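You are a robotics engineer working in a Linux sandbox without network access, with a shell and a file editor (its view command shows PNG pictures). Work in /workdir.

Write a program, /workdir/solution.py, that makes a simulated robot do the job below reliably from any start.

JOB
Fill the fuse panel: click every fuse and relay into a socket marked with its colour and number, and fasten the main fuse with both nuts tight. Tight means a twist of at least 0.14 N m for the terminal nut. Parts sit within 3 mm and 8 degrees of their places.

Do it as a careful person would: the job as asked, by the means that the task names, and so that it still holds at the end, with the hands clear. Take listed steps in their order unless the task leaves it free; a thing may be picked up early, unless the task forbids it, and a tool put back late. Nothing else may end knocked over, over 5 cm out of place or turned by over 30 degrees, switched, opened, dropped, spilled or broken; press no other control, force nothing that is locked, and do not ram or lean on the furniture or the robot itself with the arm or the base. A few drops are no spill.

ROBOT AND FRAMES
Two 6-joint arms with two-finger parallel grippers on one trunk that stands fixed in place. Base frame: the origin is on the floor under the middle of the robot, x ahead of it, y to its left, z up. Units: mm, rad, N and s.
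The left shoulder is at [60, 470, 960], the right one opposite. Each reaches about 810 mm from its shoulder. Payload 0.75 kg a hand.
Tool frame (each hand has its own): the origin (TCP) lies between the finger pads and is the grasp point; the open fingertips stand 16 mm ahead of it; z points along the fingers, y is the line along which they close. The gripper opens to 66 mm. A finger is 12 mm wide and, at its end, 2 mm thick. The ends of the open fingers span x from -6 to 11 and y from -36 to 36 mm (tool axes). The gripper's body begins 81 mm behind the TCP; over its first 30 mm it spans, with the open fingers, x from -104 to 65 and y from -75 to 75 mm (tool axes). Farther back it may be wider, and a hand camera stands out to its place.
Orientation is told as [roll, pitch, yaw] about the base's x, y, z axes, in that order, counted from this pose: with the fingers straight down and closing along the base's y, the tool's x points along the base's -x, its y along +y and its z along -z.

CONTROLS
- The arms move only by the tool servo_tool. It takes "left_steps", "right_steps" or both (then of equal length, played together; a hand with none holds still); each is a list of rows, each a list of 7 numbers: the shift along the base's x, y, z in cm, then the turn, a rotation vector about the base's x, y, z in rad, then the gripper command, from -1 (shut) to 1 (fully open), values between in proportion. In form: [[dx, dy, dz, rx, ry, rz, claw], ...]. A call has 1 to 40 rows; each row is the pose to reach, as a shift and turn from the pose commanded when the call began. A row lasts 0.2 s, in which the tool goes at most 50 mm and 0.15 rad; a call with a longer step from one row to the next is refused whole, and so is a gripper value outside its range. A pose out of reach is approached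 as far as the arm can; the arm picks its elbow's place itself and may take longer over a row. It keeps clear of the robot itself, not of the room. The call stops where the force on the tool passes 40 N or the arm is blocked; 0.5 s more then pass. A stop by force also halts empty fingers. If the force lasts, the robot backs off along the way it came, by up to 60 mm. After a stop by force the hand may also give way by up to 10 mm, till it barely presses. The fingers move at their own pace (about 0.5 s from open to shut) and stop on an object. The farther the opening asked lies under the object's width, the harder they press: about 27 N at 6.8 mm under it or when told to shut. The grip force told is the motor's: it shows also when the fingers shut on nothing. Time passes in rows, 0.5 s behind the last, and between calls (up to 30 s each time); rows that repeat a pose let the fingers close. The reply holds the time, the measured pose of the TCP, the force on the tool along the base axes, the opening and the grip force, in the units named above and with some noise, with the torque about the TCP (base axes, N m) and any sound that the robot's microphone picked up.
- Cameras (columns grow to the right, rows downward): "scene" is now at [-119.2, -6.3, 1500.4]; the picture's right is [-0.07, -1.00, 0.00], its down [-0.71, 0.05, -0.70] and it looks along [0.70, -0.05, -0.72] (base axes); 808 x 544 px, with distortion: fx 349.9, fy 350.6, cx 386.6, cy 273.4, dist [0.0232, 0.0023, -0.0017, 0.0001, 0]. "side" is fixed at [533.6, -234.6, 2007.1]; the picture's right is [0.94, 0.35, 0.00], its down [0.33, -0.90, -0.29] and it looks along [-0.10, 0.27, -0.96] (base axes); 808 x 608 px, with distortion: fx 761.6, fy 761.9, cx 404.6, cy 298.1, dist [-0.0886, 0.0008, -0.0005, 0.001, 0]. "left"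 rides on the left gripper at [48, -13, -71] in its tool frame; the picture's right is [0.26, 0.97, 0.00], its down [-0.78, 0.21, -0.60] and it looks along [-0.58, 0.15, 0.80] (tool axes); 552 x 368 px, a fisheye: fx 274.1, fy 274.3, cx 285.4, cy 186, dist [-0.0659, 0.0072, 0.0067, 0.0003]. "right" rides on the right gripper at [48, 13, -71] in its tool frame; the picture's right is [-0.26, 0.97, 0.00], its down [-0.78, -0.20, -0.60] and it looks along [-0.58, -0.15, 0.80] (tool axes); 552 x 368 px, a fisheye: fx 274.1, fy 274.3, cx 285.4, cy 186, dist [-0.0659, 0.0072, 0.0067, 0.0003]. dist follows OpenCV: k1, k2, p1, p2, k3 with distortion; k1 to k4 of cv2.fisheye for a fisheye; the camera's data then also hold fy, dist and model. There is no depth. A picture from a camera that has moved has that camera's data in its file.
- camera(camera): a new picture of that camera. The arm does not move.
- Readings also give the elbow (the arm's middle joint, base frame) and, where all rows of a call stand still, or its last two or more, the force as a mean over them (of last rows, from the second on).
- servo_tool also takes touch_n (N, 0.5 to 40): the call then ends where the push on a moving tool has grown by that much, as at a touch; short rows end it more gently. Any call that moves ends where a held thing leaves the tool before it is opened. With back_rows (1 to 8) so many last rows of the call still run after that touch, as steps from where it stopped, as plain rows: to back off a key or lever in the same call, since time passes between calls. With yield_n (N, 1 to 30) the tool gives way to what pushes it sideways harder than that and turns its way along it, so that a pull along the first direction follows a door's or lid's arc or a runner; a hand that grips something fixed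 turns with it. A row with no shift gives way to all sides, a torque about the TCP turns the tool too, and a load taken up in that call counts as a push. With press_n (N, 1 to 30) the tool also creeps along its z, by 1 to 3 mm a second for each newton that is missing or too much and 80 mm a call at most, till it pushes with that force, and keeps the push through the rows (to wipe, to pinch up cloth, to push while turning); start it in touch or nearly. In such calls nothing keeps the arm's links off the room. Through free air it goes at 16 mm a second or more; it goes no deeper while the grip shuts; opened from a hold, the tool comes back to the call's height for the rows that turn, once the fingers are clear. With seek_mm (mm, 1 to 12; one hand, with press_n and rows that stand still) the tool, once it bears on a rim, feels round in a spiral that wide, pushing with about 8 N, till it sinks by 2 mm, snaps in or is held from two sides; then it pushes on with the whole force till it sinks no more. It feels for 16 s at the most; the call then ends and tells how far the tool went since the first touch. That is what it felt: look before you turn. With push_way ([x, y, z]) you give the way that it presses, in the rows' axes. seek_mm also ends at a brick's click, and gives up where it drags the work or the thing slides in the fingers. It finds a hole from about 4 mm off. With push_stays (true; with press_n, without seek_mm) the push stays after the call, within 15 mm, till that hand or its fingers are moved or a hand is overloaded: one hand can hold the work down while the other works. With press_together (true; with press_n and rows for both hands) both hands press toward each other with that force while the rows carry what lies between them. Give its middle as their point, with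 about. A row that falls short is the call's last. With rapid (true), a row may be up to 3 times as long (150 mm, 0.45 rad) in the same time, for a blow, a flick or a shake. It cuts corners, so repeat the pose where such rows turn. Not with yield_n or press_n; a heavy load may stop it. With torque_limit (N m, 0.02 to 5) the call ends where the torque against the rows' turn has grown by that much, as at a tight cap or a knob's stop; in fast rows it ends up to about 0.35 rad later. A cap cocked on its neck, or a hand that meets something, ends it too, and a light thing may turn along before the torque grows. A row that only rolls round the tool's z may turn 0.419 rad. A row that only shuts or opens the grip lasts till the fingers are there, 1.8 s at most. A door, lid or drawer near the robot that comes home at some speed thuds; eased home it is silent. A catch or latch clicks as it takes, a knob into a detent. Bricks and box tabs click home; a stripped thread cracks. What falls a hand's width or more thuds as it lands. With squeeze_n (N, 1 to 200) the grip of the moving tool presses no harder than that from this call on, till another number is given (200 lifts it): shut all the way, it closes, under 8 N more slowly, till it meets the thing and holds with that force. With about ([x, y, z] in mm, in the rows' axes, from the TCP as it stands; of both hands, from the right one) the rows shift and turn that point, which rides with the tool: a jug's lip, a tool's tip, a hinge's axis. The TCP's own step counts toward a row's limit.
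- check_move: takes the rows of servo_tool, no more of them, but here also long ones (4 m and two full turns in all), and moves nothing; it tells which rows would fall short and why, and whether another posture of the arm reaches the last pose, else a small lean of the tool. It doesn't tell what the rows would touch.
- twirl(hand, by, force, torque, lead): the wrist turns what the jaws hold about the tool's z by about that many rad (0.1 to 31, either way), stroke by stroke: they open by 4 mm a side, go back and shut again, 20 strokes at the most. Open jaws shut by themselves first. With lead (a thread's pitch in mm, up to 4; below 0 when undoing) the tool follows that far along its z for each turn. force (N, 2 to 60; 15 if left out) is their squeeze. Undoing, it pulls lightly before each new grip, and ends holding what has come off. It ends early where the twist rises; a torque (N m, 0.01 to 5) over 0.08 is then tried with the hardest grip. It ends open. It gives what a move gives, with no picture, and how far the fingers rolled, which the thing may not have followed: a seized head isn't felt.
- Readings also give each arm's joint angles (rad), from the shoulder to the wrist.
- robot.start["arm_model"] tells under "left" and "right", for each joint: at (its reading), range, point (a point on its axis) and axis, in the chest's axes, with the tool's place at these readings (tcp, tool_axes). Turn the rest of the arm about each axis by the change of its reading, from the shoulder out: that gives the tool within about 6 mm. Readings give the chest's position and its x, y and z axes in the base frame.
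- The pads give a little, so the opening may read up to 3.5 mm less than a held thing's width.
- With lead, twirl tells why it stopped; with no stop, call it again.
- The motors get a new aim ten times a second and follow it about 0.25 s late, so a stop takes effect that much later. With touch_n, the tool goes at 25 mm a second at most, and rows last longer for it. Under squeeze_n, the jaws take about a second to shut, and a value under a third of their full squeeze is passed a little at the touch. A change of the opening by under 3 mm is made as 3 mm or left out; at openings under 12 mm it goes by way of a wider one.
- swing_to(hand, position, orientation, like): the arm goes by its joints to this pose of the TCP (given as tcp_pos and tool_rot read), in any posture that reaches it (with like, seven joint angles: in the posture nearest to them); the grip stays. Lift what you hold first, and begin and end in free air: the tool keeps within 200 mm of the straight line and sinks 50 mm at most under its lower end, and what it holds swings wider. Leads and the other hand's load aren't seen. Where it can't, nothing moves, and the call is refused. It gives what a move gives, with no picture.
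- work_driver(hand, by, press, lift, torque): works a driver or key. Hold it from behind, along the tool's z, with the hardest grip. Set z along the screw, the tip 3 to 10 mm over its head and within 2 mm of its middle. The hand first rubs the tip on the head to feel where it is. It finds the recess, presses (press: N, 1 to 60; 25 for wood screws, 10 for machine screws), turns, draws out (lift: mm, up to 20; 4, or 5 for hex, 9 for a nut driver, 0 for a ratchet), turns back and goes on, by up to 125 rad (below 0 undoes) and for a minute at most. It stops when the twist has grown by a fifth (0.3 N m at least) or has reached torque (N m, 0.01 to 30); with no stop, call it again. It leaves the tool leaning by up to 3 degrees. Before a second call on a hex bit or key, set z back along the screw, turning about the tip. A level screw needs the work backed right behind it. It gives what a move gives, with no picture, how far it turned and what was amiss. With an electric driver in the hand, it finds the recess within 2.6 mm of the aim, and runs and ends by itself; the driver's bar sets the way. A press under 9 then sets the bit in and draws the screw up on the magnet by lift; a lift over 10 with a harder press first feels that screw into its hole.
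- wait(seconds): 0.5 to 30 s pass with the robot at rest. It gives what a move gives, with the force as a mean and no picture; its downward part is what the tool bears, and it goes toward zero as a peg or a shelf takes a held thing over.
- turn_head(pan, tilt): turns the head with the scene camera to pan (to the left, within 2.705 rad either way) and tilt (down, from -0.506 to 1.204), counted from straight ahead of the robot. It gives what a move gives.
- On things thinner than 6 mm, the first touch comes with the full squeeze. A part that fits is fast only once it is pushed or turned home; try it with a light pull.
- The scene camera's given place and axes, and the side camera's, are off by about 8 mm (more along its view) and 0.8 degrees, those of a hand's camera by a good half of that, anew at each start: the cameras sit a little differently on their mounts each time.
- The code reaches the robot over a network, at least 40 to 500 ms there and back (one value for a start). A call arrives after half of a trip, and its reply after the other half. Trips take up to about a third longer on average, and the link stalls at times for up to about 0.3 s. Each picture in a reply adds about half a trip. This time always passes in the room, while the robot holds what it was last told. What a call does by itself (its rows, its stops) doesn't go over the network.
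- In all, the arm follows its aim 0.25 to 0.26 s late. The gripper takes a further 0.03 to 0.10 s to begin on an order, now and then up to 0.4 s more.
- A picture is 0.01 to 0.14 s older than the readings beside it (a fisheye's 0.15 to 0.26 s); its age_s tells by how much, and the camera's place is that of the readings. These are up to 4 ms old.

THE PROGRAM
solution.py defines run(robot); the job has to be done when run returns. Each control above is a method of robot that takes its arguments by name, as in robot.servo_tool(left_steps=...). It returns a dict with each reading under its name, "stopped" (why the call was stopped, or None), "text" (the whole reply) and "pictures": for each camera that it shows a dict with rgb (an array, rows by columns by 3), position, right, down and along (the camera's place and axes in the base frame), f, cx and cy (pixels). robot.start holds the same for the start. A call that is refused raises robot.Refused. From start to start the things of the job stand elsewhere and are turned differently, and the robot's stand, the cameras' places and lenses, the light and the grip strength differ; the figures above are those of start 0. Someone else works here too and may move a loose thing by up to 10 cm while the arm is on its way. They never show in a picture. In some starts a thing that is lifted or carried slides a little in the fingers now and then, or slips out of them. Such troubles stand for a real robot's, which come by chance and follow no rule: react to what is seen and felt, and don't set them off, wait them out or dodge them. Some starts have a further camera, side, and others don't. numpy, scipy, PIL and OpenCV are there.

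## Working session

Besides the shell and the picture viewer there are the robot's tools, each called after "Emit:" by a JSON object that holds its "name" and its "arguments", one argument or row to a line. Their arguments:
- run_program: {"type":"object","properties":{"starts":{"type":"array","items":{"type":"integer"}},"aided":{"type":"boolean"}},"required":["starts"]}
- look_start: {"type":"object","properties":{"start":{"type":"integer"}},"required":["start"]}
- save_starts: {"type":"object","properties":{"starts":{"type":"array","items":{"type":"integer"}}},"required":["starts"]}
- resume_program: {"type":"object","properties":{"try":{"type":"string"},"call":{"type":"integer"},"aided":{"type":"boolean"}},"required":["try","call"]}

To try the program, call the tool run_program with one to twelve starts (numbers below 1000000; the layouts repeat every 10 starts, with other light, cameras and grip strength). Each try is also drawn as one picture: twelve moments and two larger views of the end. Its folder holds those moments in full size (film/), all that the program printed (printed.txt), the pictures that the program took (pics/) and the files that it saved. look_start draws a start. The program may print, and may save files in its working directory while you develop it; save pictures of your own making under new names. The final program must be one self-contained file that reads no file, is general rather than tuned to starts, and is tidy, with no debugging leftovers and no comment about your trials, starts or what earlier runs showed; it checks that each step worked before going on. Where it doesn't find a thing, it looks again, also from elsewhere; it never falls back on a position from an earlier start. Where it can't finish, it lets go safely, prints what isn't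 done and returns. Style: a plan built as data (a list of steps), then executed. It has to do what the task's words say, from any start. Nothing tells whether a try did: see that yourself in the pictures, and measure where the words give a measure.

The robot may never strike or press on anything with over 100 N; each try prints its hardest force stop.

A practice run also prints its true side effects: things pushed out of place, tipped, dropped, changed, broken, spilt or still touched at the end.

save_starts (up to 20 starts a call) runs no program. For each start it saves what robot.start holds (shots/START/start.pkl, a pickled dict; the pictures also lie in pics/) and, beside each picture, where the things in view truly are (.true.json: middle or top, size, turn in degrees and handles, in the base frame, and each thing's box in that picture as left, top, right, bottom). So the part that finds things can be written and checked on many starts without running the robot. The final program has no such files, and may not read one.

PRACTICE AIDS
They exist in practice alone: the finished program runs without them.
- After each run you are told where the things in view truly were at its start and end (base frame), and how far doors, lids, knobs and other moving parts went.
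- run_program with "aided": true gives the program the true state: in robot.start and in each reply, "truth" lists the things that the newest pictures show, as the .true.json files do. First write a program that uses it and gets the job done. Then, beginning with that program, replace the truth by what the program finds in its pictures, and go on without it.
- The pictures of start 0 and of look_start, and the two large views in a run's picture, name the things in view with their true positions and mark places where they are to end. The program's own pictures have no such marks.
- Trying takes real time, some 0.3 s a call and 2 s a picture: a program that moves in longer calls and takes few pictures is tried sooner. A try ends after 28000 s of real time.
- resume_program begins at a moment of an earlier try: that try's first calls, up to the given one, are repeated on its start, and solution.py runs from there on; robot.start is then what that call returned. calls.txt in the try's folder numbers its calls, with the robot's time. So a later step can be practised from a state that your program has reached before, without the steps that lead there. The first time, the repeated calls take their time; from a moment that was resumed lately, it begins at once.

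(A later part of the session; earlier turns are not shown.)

View /workdir/v/o.png

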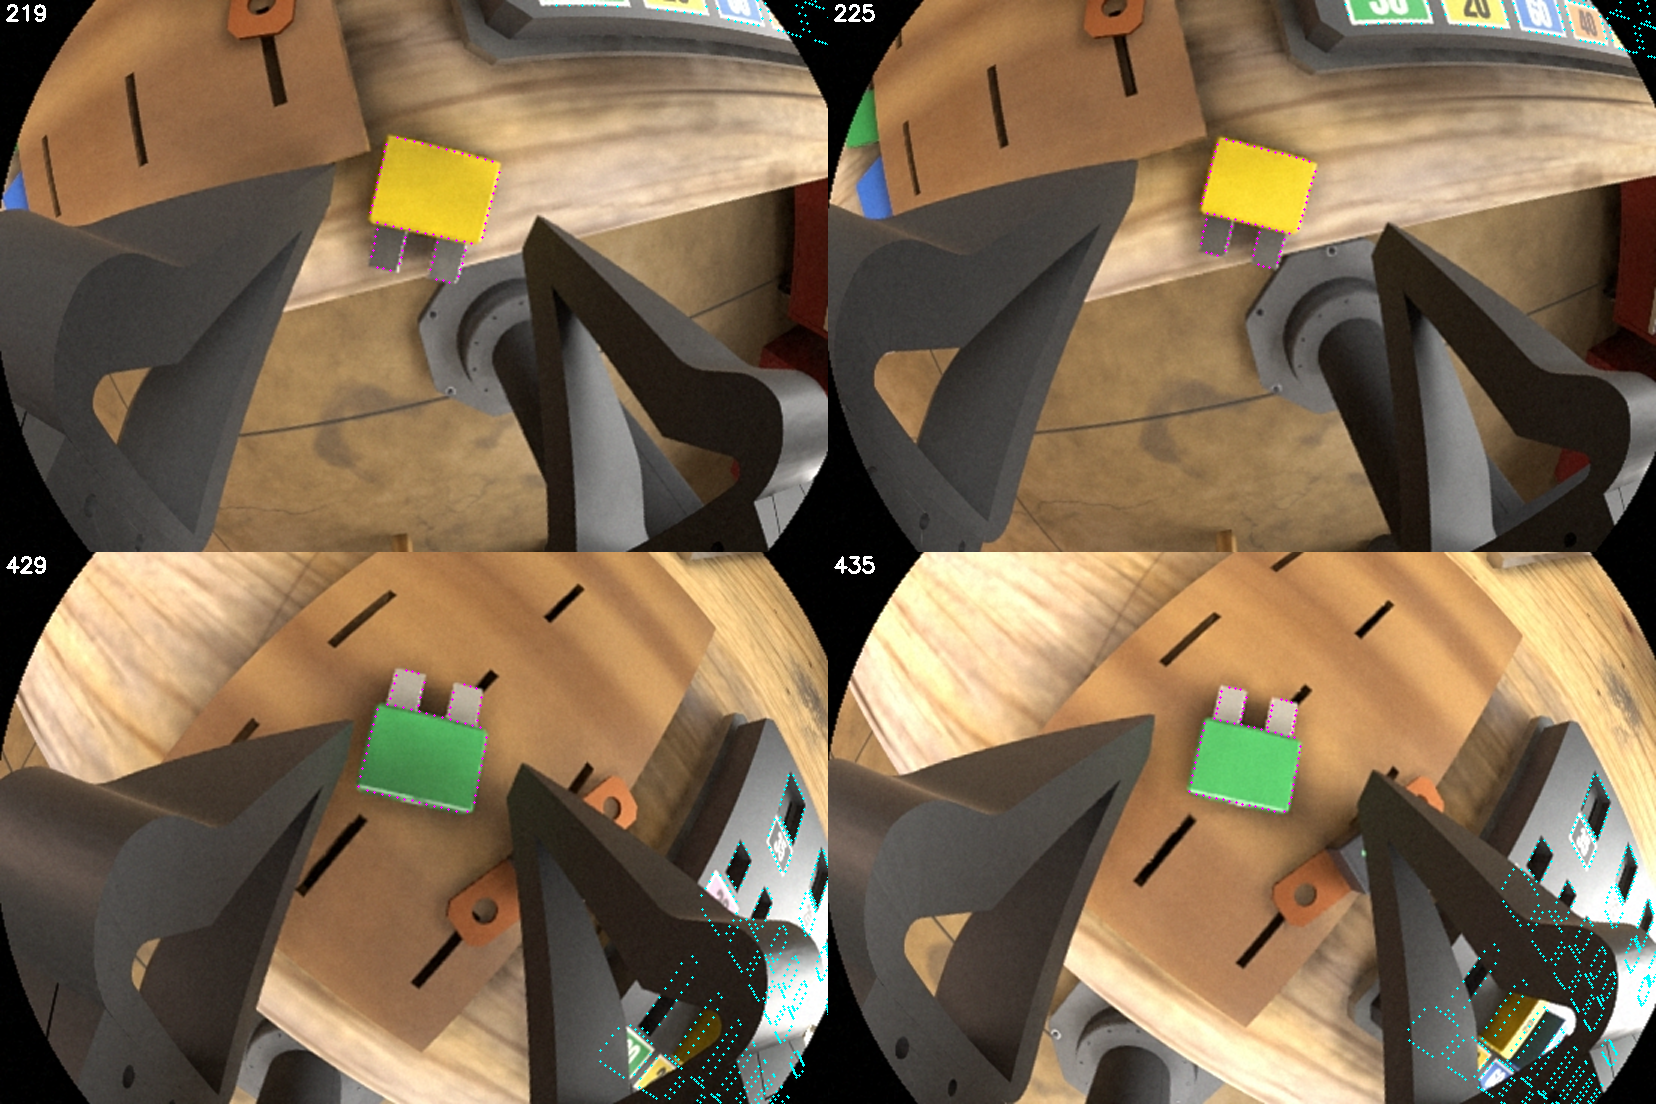

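```bash
cd /workdir && ls && wc -l src/*.py && cat mk.sh && cat src/m_job.py
```

```text
bench.pkl
bench.py
cal.pkl
cal.py
cam.py
ck.py
col.pkl
dev.py
e.sh
e10.py
e11.py
e12.py
e13.py
e14.py
e15.py
e16.py
e17.py
e18.py
e2.py
e3.py
e5.py
e6.py
e8.py
e9.py
ed.py
exp_head.py
fake.py
fing.pkl
fing.py
fit.py
fr.py
fr2.py
geo.py
k.py
kin.py
lint.py
mk.sh
mos.py
mos2.py
mos3.py
ov.py
p1.py
pan.pkl
pan.py
pan2.py
pics
runs
sh.py
shots
sight.pkl
sm.py
solution.py
src
src_014
src_015
src_016
src_030
src_032
src_033
start0
t1.py
t10.py
t11.py
t12.py
t13.py
t14.py
t15.py
t16.py
t17.py
t18.py
t19.py
t2.py
t20.py
t21.py
t22.py
t23.py
t24.py
t25.py
t26.py
t27.py
t28.py
t29.py
t3.py
t30.py
t31.py
t32.py
t33.py
t34.py
t35.py
t36.py
t37.py
t38.py
t39.py
t4.py
t40.py
t41.py
t42.py
t43.py
t44.py
t45.py
t46.py
t47.py
t48.py
t49.py
t5.py
t50.py
t51.py
t52.py
t53.py
t54.py
t55.py
t56.py
t57.py
t58.py
t59.py
t6.py
t60.py
t61.py
t62.py
t63.py
t64.py
t65.py
t66.py
t67.py
t68.py
t69.py
t7.py
t70.py
t71.py
t72.py
t73.py
t74.py
t75.py
t76.py
t77.py
t78.py
t79.py
t8.py
t80.py
t81.py
t82.py
t83.py
t84.py
t9.py
v
x_dev.py
x_head.py
x_lib.py
   119 src/a_geo.py
    96 src/b_model.py
   193 src/c_view.py
   282 src/d_arm.py
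    73 src/e_panel.py
   143 src/f_room.py
   371 src/g_plan.py
   343 src/h_look.py
    52 src/i_move.py
   239 src/k_job.py
   214 src/l_hands.py
   252 src/m_job.py
  2377 total
#!/bin/bash
# usage: mk.sh files... -> solution.py
cat "$@" | grep -v '^from \(geo\|kin\|base\) import' > /workdir/solution.py
# ----------------------------------------------------------------------------------------------
# The job: fitting.
# ----------------------------------------------------------------------------------------------

def socket_pose(index):
    kind, middle, _ = SOCKETS[index]
    return shift(*middle, -POCKET[kind])


class Wrench:
    """A hand that turns a nut on its stud: it grips, swings round the stud, opens and swings back."""

    def __init__(self, eyes, nut):
        self.eyes, self.nut = eyes, nut
        self.arm, self.G, self.azimuths, self.opening = plan_strokes(eyes.room, eyes.arms, nut)
        # For either end of a stroke: the robot's base as the picture there has it, and what makes up for the arm's lag.
        self.bases, self.leads = [], np.zeros((2, 3))

    def tools(self):
        return [shift(self.nut.home[:3, 3]) @ pose(rz(azimuth)) @ self.G for azimuth in self.azimuths]

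    def on_stud(self, view):
        """Whether the picture bears the nut out; if not, it is looked for, and counts as loose unless it is there."""
        nut, home = self.nut, self.nut.home
        if self.eyes.track(nut, [view], 0.3, 0.36):
            return True
        nut.home = None
        self.eyes.find(nut, home[:3, 3])
        if norm((nut.T - home)[:2, 3]) > 3 or nut.T[2, 2] < 0.95:
            raise Trouble("the nut is not on its stud")
        nut.home = shift(*home[:2, 3], nut.T[2, 3])
        return False

    def engage(self):
        arm = self.arm
        for _ in range(3):
            view = self.eyes.approach(arm, above(self.tools()[0], 15), self.opening)
            if self.on_stud(view) and descend(arm, self.tools()[0])[2] < 4:
                self.bases = [arm.local @ inv(arm.base)] * 2
                return
        raise Trouble("the fingers do not get down to the nut")

    def measure(self, end):
        """Takes the panel's place and the nut's height from a picture at one end of the stroke."""
        arm, nut, view = self.arm, self.nut, self.eyes.look(self.arm)
        self.bases[end] = arm.local @ inv(arm.base) if view.placed else self.bases[0]
        T, fit = fit_part("nut", nut.home, [view], self.eyes.room.solids(nut), nut.home, NUT_DOUBT)
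        if fit.support > 0.42 and view.placed:
            nut.T = nut.home = above(nut.home, 0.75 * (T - nut.home)[2, 3])
        elif fit.support <= 0.42 and not view.placed:
            raise Trouble("the panel has moved under the hand")

    def swing(self, end):
        """Goes round the stud to one end of the stroke."""
        arm, path = self.arm, []
        for share, T in zip(np.linspace(0, 1, len(self.azimuths)), self.tools()[::2 * end - 1]):
            arm.local = blend(self.bases[1 - end], self.bases[end], share) @ arm.base
            path.append(arm.joints_for(shift(share * self.leads[end]) @ T))
        arm.follow(path, 26)

    def strain(self):
        """Rolls the hand a little farther, so that shut fingers slip on a nut that is fast; returns the twist read."""
        arm = self.arm
        if arm.play([arm.command @ pose(rz(angle)) for angle in (0.02, 0.04)]):
            arm.anchor()
            raise Trouble("the fingers have come off the nut")
        return -np.dot(arm.reply[arm.side + "_moment"], arm.read[:3, 2])

    def correct(self, end):
        """Learns from where a swing with open fingers has ended; a hand on the nut tells nothing of its lag."""
        self.leads[end] = np.clip(self.leads[end] - 0.6 * miss(self.arm, self.tools()[-end]), -5, 5)

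    def stroke(self, gripping, feeling, looking):
        """One clockwise swing and the way back; returns the twist at its end, if that is felt for."""
        arm = self.arm
        if gripping:
            arm.grip(0)
            if not 15 < arm.opening < 26:
                raise Trouble(f"the fingers closed to {arm.opening:.0f} mm on the nut")
        self.swing(1)
        felt = self.strain() if feeling else None
        if gripping:
            arm.grip(self.opening)
        if looking:
            self.measure(1)
        if not gripping:
            self.correct(1)
        self.swing(0)
        if looking:
            self.measure(0)
        self.correct(0)
        return felt

    def tighten(self):
        """Turns the nut till it has long gone no lower and the fingers slip on it; returns the twist that it bears."""
        self.engage()
        idle, heights, borne = [self.stroke(False, True, True) for _ in range(3)], [], []
        per_turn = 2 * np.pi / abs(self.azimuths[-1] - self.azimuths[0])
        due = per_turn * max(0.0, self.nut.home[2, 3] - NUT_SEAT) / PITCH
        lap = int(1.3 * per_turn)
        for count in range(int(due) + 3 * lap + 10):
            if norm(miss(self.arm, self.tools()[0])) > 3:
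                idle.append(self.stroke(False, True, True))
                continue
            heights.append(self.nut.home[2, 3] - NUT_SEAT)
            down = len(heights) > due + lap and heights[-1] < 1.2 and heights[-lap] - heights[-1] < PITCH / 2
            felt = self.stroke(True, down, count % round(0.5 + per_turn / 4) == 0)
            borne += [felt] if down else []
            if len(borne) >= 5 and (twist_felt := np.median(borne[-5:]) - np.median(idle)) > TIGHT:
                self.arm.glide(above(self.arm.tool, 25), 8)
                return twist_felt
        raise Trouble("the nut does not come tight")


class Job(Hands):
    desperate = False                       # whether a part may be slid without knowing that it will help

    def fit_one(self, kind, colour, goal, finish):
        """Brings the handiest loose part of a kind and colour into a place."""
        goals = alike(kind, goal)
        loose = [part for part in self.room.parts if (part.kind, part.colour) == (kind, colour) and part.home is None]
        if len(loose) > 1:
            loose.sort(key=lambda part: 2000 if part.T is None else min(1000, route(self.room, self.arms, part, goals)[1]))
        self.bring(loose[0], goals, finish, self.desperate)

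    def offer(self, part, goal, height):
        """Lowers the part to this height over its goal; a little to either side, if that has failed before."""
        arm = part.arm
        offset = DITHER[part.tries % len(DITHER)] * unit(np.cross(arm.tool[:3, 1], EZ))
        part.tries, arm.clicked = part.tries + 1, False
        arm.glide(shift(offset + height * EZ) @ goal @ inv(part.H), 4)

    def press(self, part, goal, force, seek=None):
        """Pushes the part down, feeling for the hole or else holding it upright; returns its height over the goal."""
        arm = part.arm
        if seek:
            arm.seek(force, seek)
        else:
            arm.bear_down(shift((part.T - goal)[:3, 3] * (1, 1, 0)) @ goal @ inv(part.H), force)
        arm.anchor()
        part.T = arm.tool @ part.H
        return part.T[2, 3] - goal[2, 3]

    def lift_off(self, part, goal, height):
        """Draws a part that has not gone in straight up again, and sees how the pushing has left it in the fingers."""
        arm = part.arm
        arm.glide(above(arm.tool, height + goal[2, 3] - (arm.tool @ part.H)[2, 3]), 5)
        self.gauge(part, 0.25)

    def click_in(self, part, goal):
        entry = POCKET[part.kind] + PINS[part.kind]
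        contact = POCKET[part.kind] if part.kind == "cartridge" else PINS[part.kind]
        if not self.hover(part, goal, entry + 5):
            return False
        self.offer(part, goal, contact - 1)
        for force, seek in ((20, 3), (26, None), (32, None)):
            height = self.press(part, goal, force, seek)
            if part.arm.clicked and height < 6:
                self.release(part)
                part.T = part.home = goal
                return True
            if height > contact - 4.5:
                break
        self.lift_off(part, goal, entry + 8)
        return False

    def plug(self, index):
        self.fit_one(SOCKETS[index][0], self.room.labels[index], socket_pose(index), self.click_in)

    def lower_onto_studs(self, part, goal):
        """Lowers the main fuse or a nut over the studs and lets go once it has slid down them."""
        contact = STUD_TOP - goal[2, 3] - (2 if part.kind == "main" else 0)
        if not self.hover(part, goal, contact + 7):
            return False
        self.offer(part, goal, contact - 1)
        for _ in range(2):
            height = self.press(part, goal, 8 if part.kind == "main" else 5, 2.5)
            self.gauge(part)
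            if norm((part.T - goal)[:2, 3]) > 2.7:
                break
            if height < 3 and (part.T - goal)[2, 3] < 3.5:
                self.release(part)
                part.T = part.home = goal
                return True
        self.lift_off(part, goal, contact + 10)
        return False

    def mount(self):
        self.fit_one("main", "black", MAIN_HOME, self.lower_onto_studs)

    def nut_on(self, stud):
        return next((part for part in self.room.parts if part.kind == "nut" and part.home is not None
                     and norm(part.home[:2, 3] - STUDS[stud]) < 5), None)

    def fasten(self, stud):
        if self.nut_on(stud) is None:
            self.fit_one("nut", "brass", shift(*STUDS[stud], NUT_START), self.lower_onto_studs)
        twist_felt = Wrench(self, self.nut_on(stud)).tighten()
        print(f"Nut {stud + 1} is down, and holds against {twist_felt:.2f} N m.")

    def clear_away(self):
        self.empty_hands()
        if self.busy:
            self.withdraw(self.busy)
        self.busy = None


# The job as stages: whether the later ones depend on it, and its steps as (text, action, arguments).
PLAN = [
    (True, [("find the panel", Job.find_panel)]),
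    (True, [(f"calibrate the {side} arm", Job.calibrate, side) for side in ("left", "right")]),
    (True, [("read the labels", Job.read_labels)]),
    (True, [("find the parts", Job.find_parts)]),
    (False, [(f"click a {SOCKETS[index][0]} into socket {index + 1}", Job.plug, index)
             for index in (*range(7, -1, -1), *range(16, 12, -1), *range(12, 7, -1))]),
    (True, [("put the main fuse on its studs", Job.mount)]),
    (False, [(f"fasten nut {stud + 1}", Job.fasten, stud) for stud in (0, 1)]),
]
LAST_STEP = ("clear the hands away", Job.clear_away)


def attempt(job, step):
    """Runs one step; returns None if it worked, else what went wrong, with the hands empty and clear."""
    _, action, *arguments = step
    try:
        action(job, *arguments)
        return None
    except Exception as trouble:
        for remedy in (job.back_off, job.empty_hands) if job.busy else ():
                remedy()
        return str(trouble)


def work_through(job, steps):
    """Tries the steps in turn, and those that fail again after the others; returns what is left, with the reasons."""
    undone = dict.fromkeys(steps)
    for turn in range(3):
        job.desperate = turn > 0
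        undone = {step: reason for step in undone if (reason := attempt(job, step))}
    return undone


def run(robot):
    job, undone, blocked = Job(robot), {}, False
    for vital, steps in PLAN:
        left = dict.fromkeys(steps, "an earlier step is missing") if blocked else work_through(job, steps)
        blocked = blocked or (vital and bool(left))
        undone |= left
    undone |= work_through(job, [LAST_STEP])
    for (text, *_), reason in undone.items():
        print(f"Not done: {text} ({reason}).")
```

```bash
cd /workdir && cat src/l_hands.py
```

```text
# ----------------------------------------------------------------------------------------------
# The job: handling.
# ----------------------------------------------------------------------------------------------

DITHER = (0.0, 0.0, 2.0, -2.0, 4.0, -4.0)   # where a part is offered from try to try, across the grip


def above(T, height):
    return shift(0, 0, height) @ T


def miss(arm, T):
    """Where the fingertips are, counted from where they are in the pose T."""
    return apply(arm.tool, FINGERTIP) - apply(T, FINGERTIP)


def descend(arm, T):
    """Goes down to a pose, and once more if the fingertips have stayed above or beside it; returns their miss."""
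    arm.glide(T, 5)
    if miss(arm, T)[2] > 1.5:
        arm.glide(above(T, -1), 3)
    elif norm(miss(arm, T)) > 3:
        arm.glide(T, 3)
    return miss(arm, T)


def apart(part, A, B):
    """The farthest that a corner of the part is moved from one pose to the other."""
    return norm(apply(A, part.points(99)) - apply(B, part.points(99)), axis=1).max()


class Hands(Eyes):
    """Picks parts up, puts them down and takes them to their places."""

    def roomy_opening(self, arm, T, part, width, least):
        """The widest handy opening for which the fingers have room round the part."""
        for gap in (9, 7, 5):
            if np.isfinite(self.room.crowding(arm, T[None], width + 2 * gap + 4, part)[0]):
                return width + 2 * gap
        return width + 2 * least

    def sight(self, arm, part, scale):
        """Measures a resting part from where the hand is; returns the picture, or None if the part lies otherwise."""
        view, before, place = self.look(arm), part.T, part.middle
        if (self.track(part, [view], scale, 0.3 if part.elusive else 0.55)
                or detect(part, [view], self.room, SURE, thorough=False, near=place)):
            part.T = min(alike(part.kind, part.T), key=lambda T: apart(part, before, T))
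            return view if apart(part, before, part.T) < 5 * scale + 2 else None
        self.find(part, place)
        part.elusive = norm(part.middle - place) < 4
        part.phantoms.append(place)
        return None

    def pick(self, part, leg):
        """Pinches the part and lifts it, unless a close look shows that the grasp has to be chosen anew."""
        arm, part.T = leg.arm, leg.source
        opening = self.roomy_opening(arm, part.T @ leg.G, part, leg.width, APPROACH_GAP)
        self.use(arm)
        travel(arm, self.room, above(part.T @ leg.G, 30), min(FULL_OPENING, opening + 12))
        if not self.sight(arm, part, 1.0):
            return
        arm.glide(above(part.T @ leg.G, 14), 10, opening)
        view = self.sight(arm, part, 0.4)
        if not view:
            return
        if norm(descend(arm, part.T @ leg.G)) > 4:
            raise Trouble(f"the fingers do not get down to the {part.name}")
        arm.grip(0)
        if abs(arm.opening + 1.2 - leg.width) > 3.5:
            felt = arm.opening
            arm.grip(opening)
            raise Trouble(f"the fingers closed to {felt:.0f} mm on the {part.name}")
        H = inv(arm.tool) @ part.T
        H = pose(rot(np.cross((H @ leg.G)[:3, 1], EY)), FINGERTIP) @ shift(-FINGERTIP) @ H
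        part.H = shift(0, -apply(H @ leg.G, FINGERTIP)[1], 0) @ H
        part.arm, part.width, arm.load = arm, leg.width, part
        part.tries, part.phantoms, part.elusive = 0, [], False
        arm.glide(above(arm.tool, 28), 6)
        self.gauge(part, 0.15 if view.placed else 0.45)

    def gauge(self, part, trust=0.15):
        """Measures how a part sits in the hand, allowing for a slide in the fingers; returns the picture."""
        arm = part.arm
        if arm.opening < part.width / 2:
            raise Trouble(f"the {part.name} has left the fingers")
        view, solids = self.look(arm), self.room.solids(part)
        view.hidden = view.bare
        T, fit = fit_held(part, view, solids, trust)
        if fit.support > 0.4:
            if part.kind == "cartridge" and upside_down(part, T, [view], solids):
                T = overturned(part, T)
            part.T, part.H = T, inv(view.tool) @ T
        return view

    def hover(self, part, target, height, allowance=2.5):
        """Holds the part so high over a pose and measures it there; False if its grip no longer suits that pose."""
        arm = part.arm
        for again in (False, True):
            travel(arm, self.room, above(target @ inv(part.H), height + 12))
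            arm.glide(above(target @ inv(part.H), height), 8)
            if not self.gauge(part).misplaced or again:
                break
            self.recheck_panel(arm)
        tool = target @ inv(part.H)
        room_left = np.isfinite(self.room.crowding(arm, tool[None], part.width + 6, part, allowance)[0])
        return room_left and arm.slack(tool) > -3 * allowance

    def release(self, part):
        arm, part.T = part.arm, part.arm.tool @ part.H
        arm.load = part.arm = part.H = None
        arm.grip(self.roomy_opening(arm, arm.tool, part, part.width, RELEASE_GAP))
        arm.glide(above(arm.tool, 28), 8)

    def put_down(self, part, target, allowance=2.5):
        arm = part.arm
        if self.hover(part, target, 8 + allowance, allowance):
            if descend(arm, above(target @ inv(part.H), -0.7))[2] > 2.7 + allowance:
                self.room.blocked.append(target[:3, 3])
                raise Trouble(f"something is in the way under the {part.name}")
            self.release(part)
            part.T, part.level = shift((part.T - target)[:3, 3] * (1, 1, 0)) @ target, True

    def set_aside(self, part):
        """Puts a held part down in any free place, with as much room for the fingers as its grip allows."""
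        faces = [face for face, _ in FACES[part.kind]]
        for some, allowance in ((faces[:1], 1.5), (faces[:1], 4), (faces, 4), (faces, 7), ([part.T[:3, :3]], 12)):
            stops = stops_for(self.room, part, some)
            legs, _ = cheapest(self.room, part, [part.hold(allowance)], stops, 0, len(stops), 1)
            if legs:
                return self.put_down(part, legs[0].target, allowance + 2)
        raise Trouble(f"there is no place to put the {part.name} down")

    def drag(self, part, desperate):
        """Slides a part that cannot be pinched where it lies, with a fingertip on its top, for as long as it follows."""
        arm = min(self.arms, key=lambda arm: norm(arm.shoulder - part.middle))
        cost, tool, way, opening = min((plan_drag(self.room, arm, part, width) for width in (12, FULL_OPENING)), key=first)
        if cost > (1000 if desperate else HOPELESS) or len(part.slips) % 5 == 4:
            part.slips = part.slips[:3]
            raise OutOfReach(f"the fingers cannot get at the {part.name}")
        G = inv(part.T) @ tool
        self.use(arm)
        travel(arm, self.room, above(tool, 20), opening)
        if not self.sight(arm, part, 1.0):
            return
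        tool, place = part.T @ G, part.middle
        arm.glide(above(tool, -1), 4)
        arm.bear_down(tool, 4)
        arm.push = arm.push + 3 * arm.base[:3, :3] @ unit(way)
        for share in np.linspace(0, 1, int(norm(way) / 15) + 2)[1:]:
            start = arm.tool
            arm.follow([arm.joints_for(shift(share * way) @ tool)], 5)
            part.T = shift(miss(arm, start) * (1, 1, 0)) @ part.T
            if (not self.track(part, [self.look(arm)], 1.2, 0.35)
                    or part.solids()[0].distance(apply(arm.tool, tip_corners(opening))).min() > 3):
                break
        arm.anchor()
        arm.glide(above(arm.tool, 22), 6)
        self.find(part, part.middle, closely=False)
        part.slips = part.slips + [tool[:3, :3]] if norm(part.middle - place) < 10 else []

    def back_off(self):
        """After a mishap: clears the hand, and looks for its part if that has been lost."""
        arm, part = self.busy, self.busy.load
        arm.anchor()
        place = apply(arm.tool, FINGERTIP)
        lost = part is not None and arm.opening < part.width / 2
        if lost:
            arm.load = part.arm = part.H = None
        elif part is None and arm.claw == -1:
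            arm.grip(arm.opening + 2 * RELEASE_GAP)
        arm.glide(raised(arm, above(arm.tool, 22), FINGERTIP[None], 15), 6)
        if lost:
            self.find(part, place)

    def bring(self, part, goals, finish, desperate):
        """Takes a part, leg by leg, till `finish` has left it in one of the goal poses."""
        reason, surveyed = f"no way was found for the {part.name}", False
        for _ in range(30):
            if part.T is None:
                self.find(part, (0, 0))
            try:
                legs, _ = route(self.room, self.arms, part, goals)
                if legs is None and part.H is not None:
                    self.set_aside(part)
                elif legs is None and not surveyed:
                    surveyed = True
                    self.find(part, part.middle, closely=False)
                elif legs is None:
                    self.drag(part, desperate)
                elif part.H is None:
                    self.pick(part, legs[0])
                elif not legs[0].last:
                    self.put_down(part, legs[0].target)
                elif finish(part, legs[0].target):
                    return
                elif part.tries >= 2 * len(DITHER) or (part.tries >= len(DITHER) and part.kind != "nut"):
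                    self.set_aside(part)
            except OutOfReach:
                raise
            except Trouble as trouble:
                reason = str(trouble)
                self.back_off()
        raise Trouble(reason)

    def empty_hands(self):
        for arm, _ in itertools.product(self.arms, range(4)):
            part = arm.load
            if part:
                try:
                    self.set_aside(part)
                except Trouble:
                    self.back_off()
```

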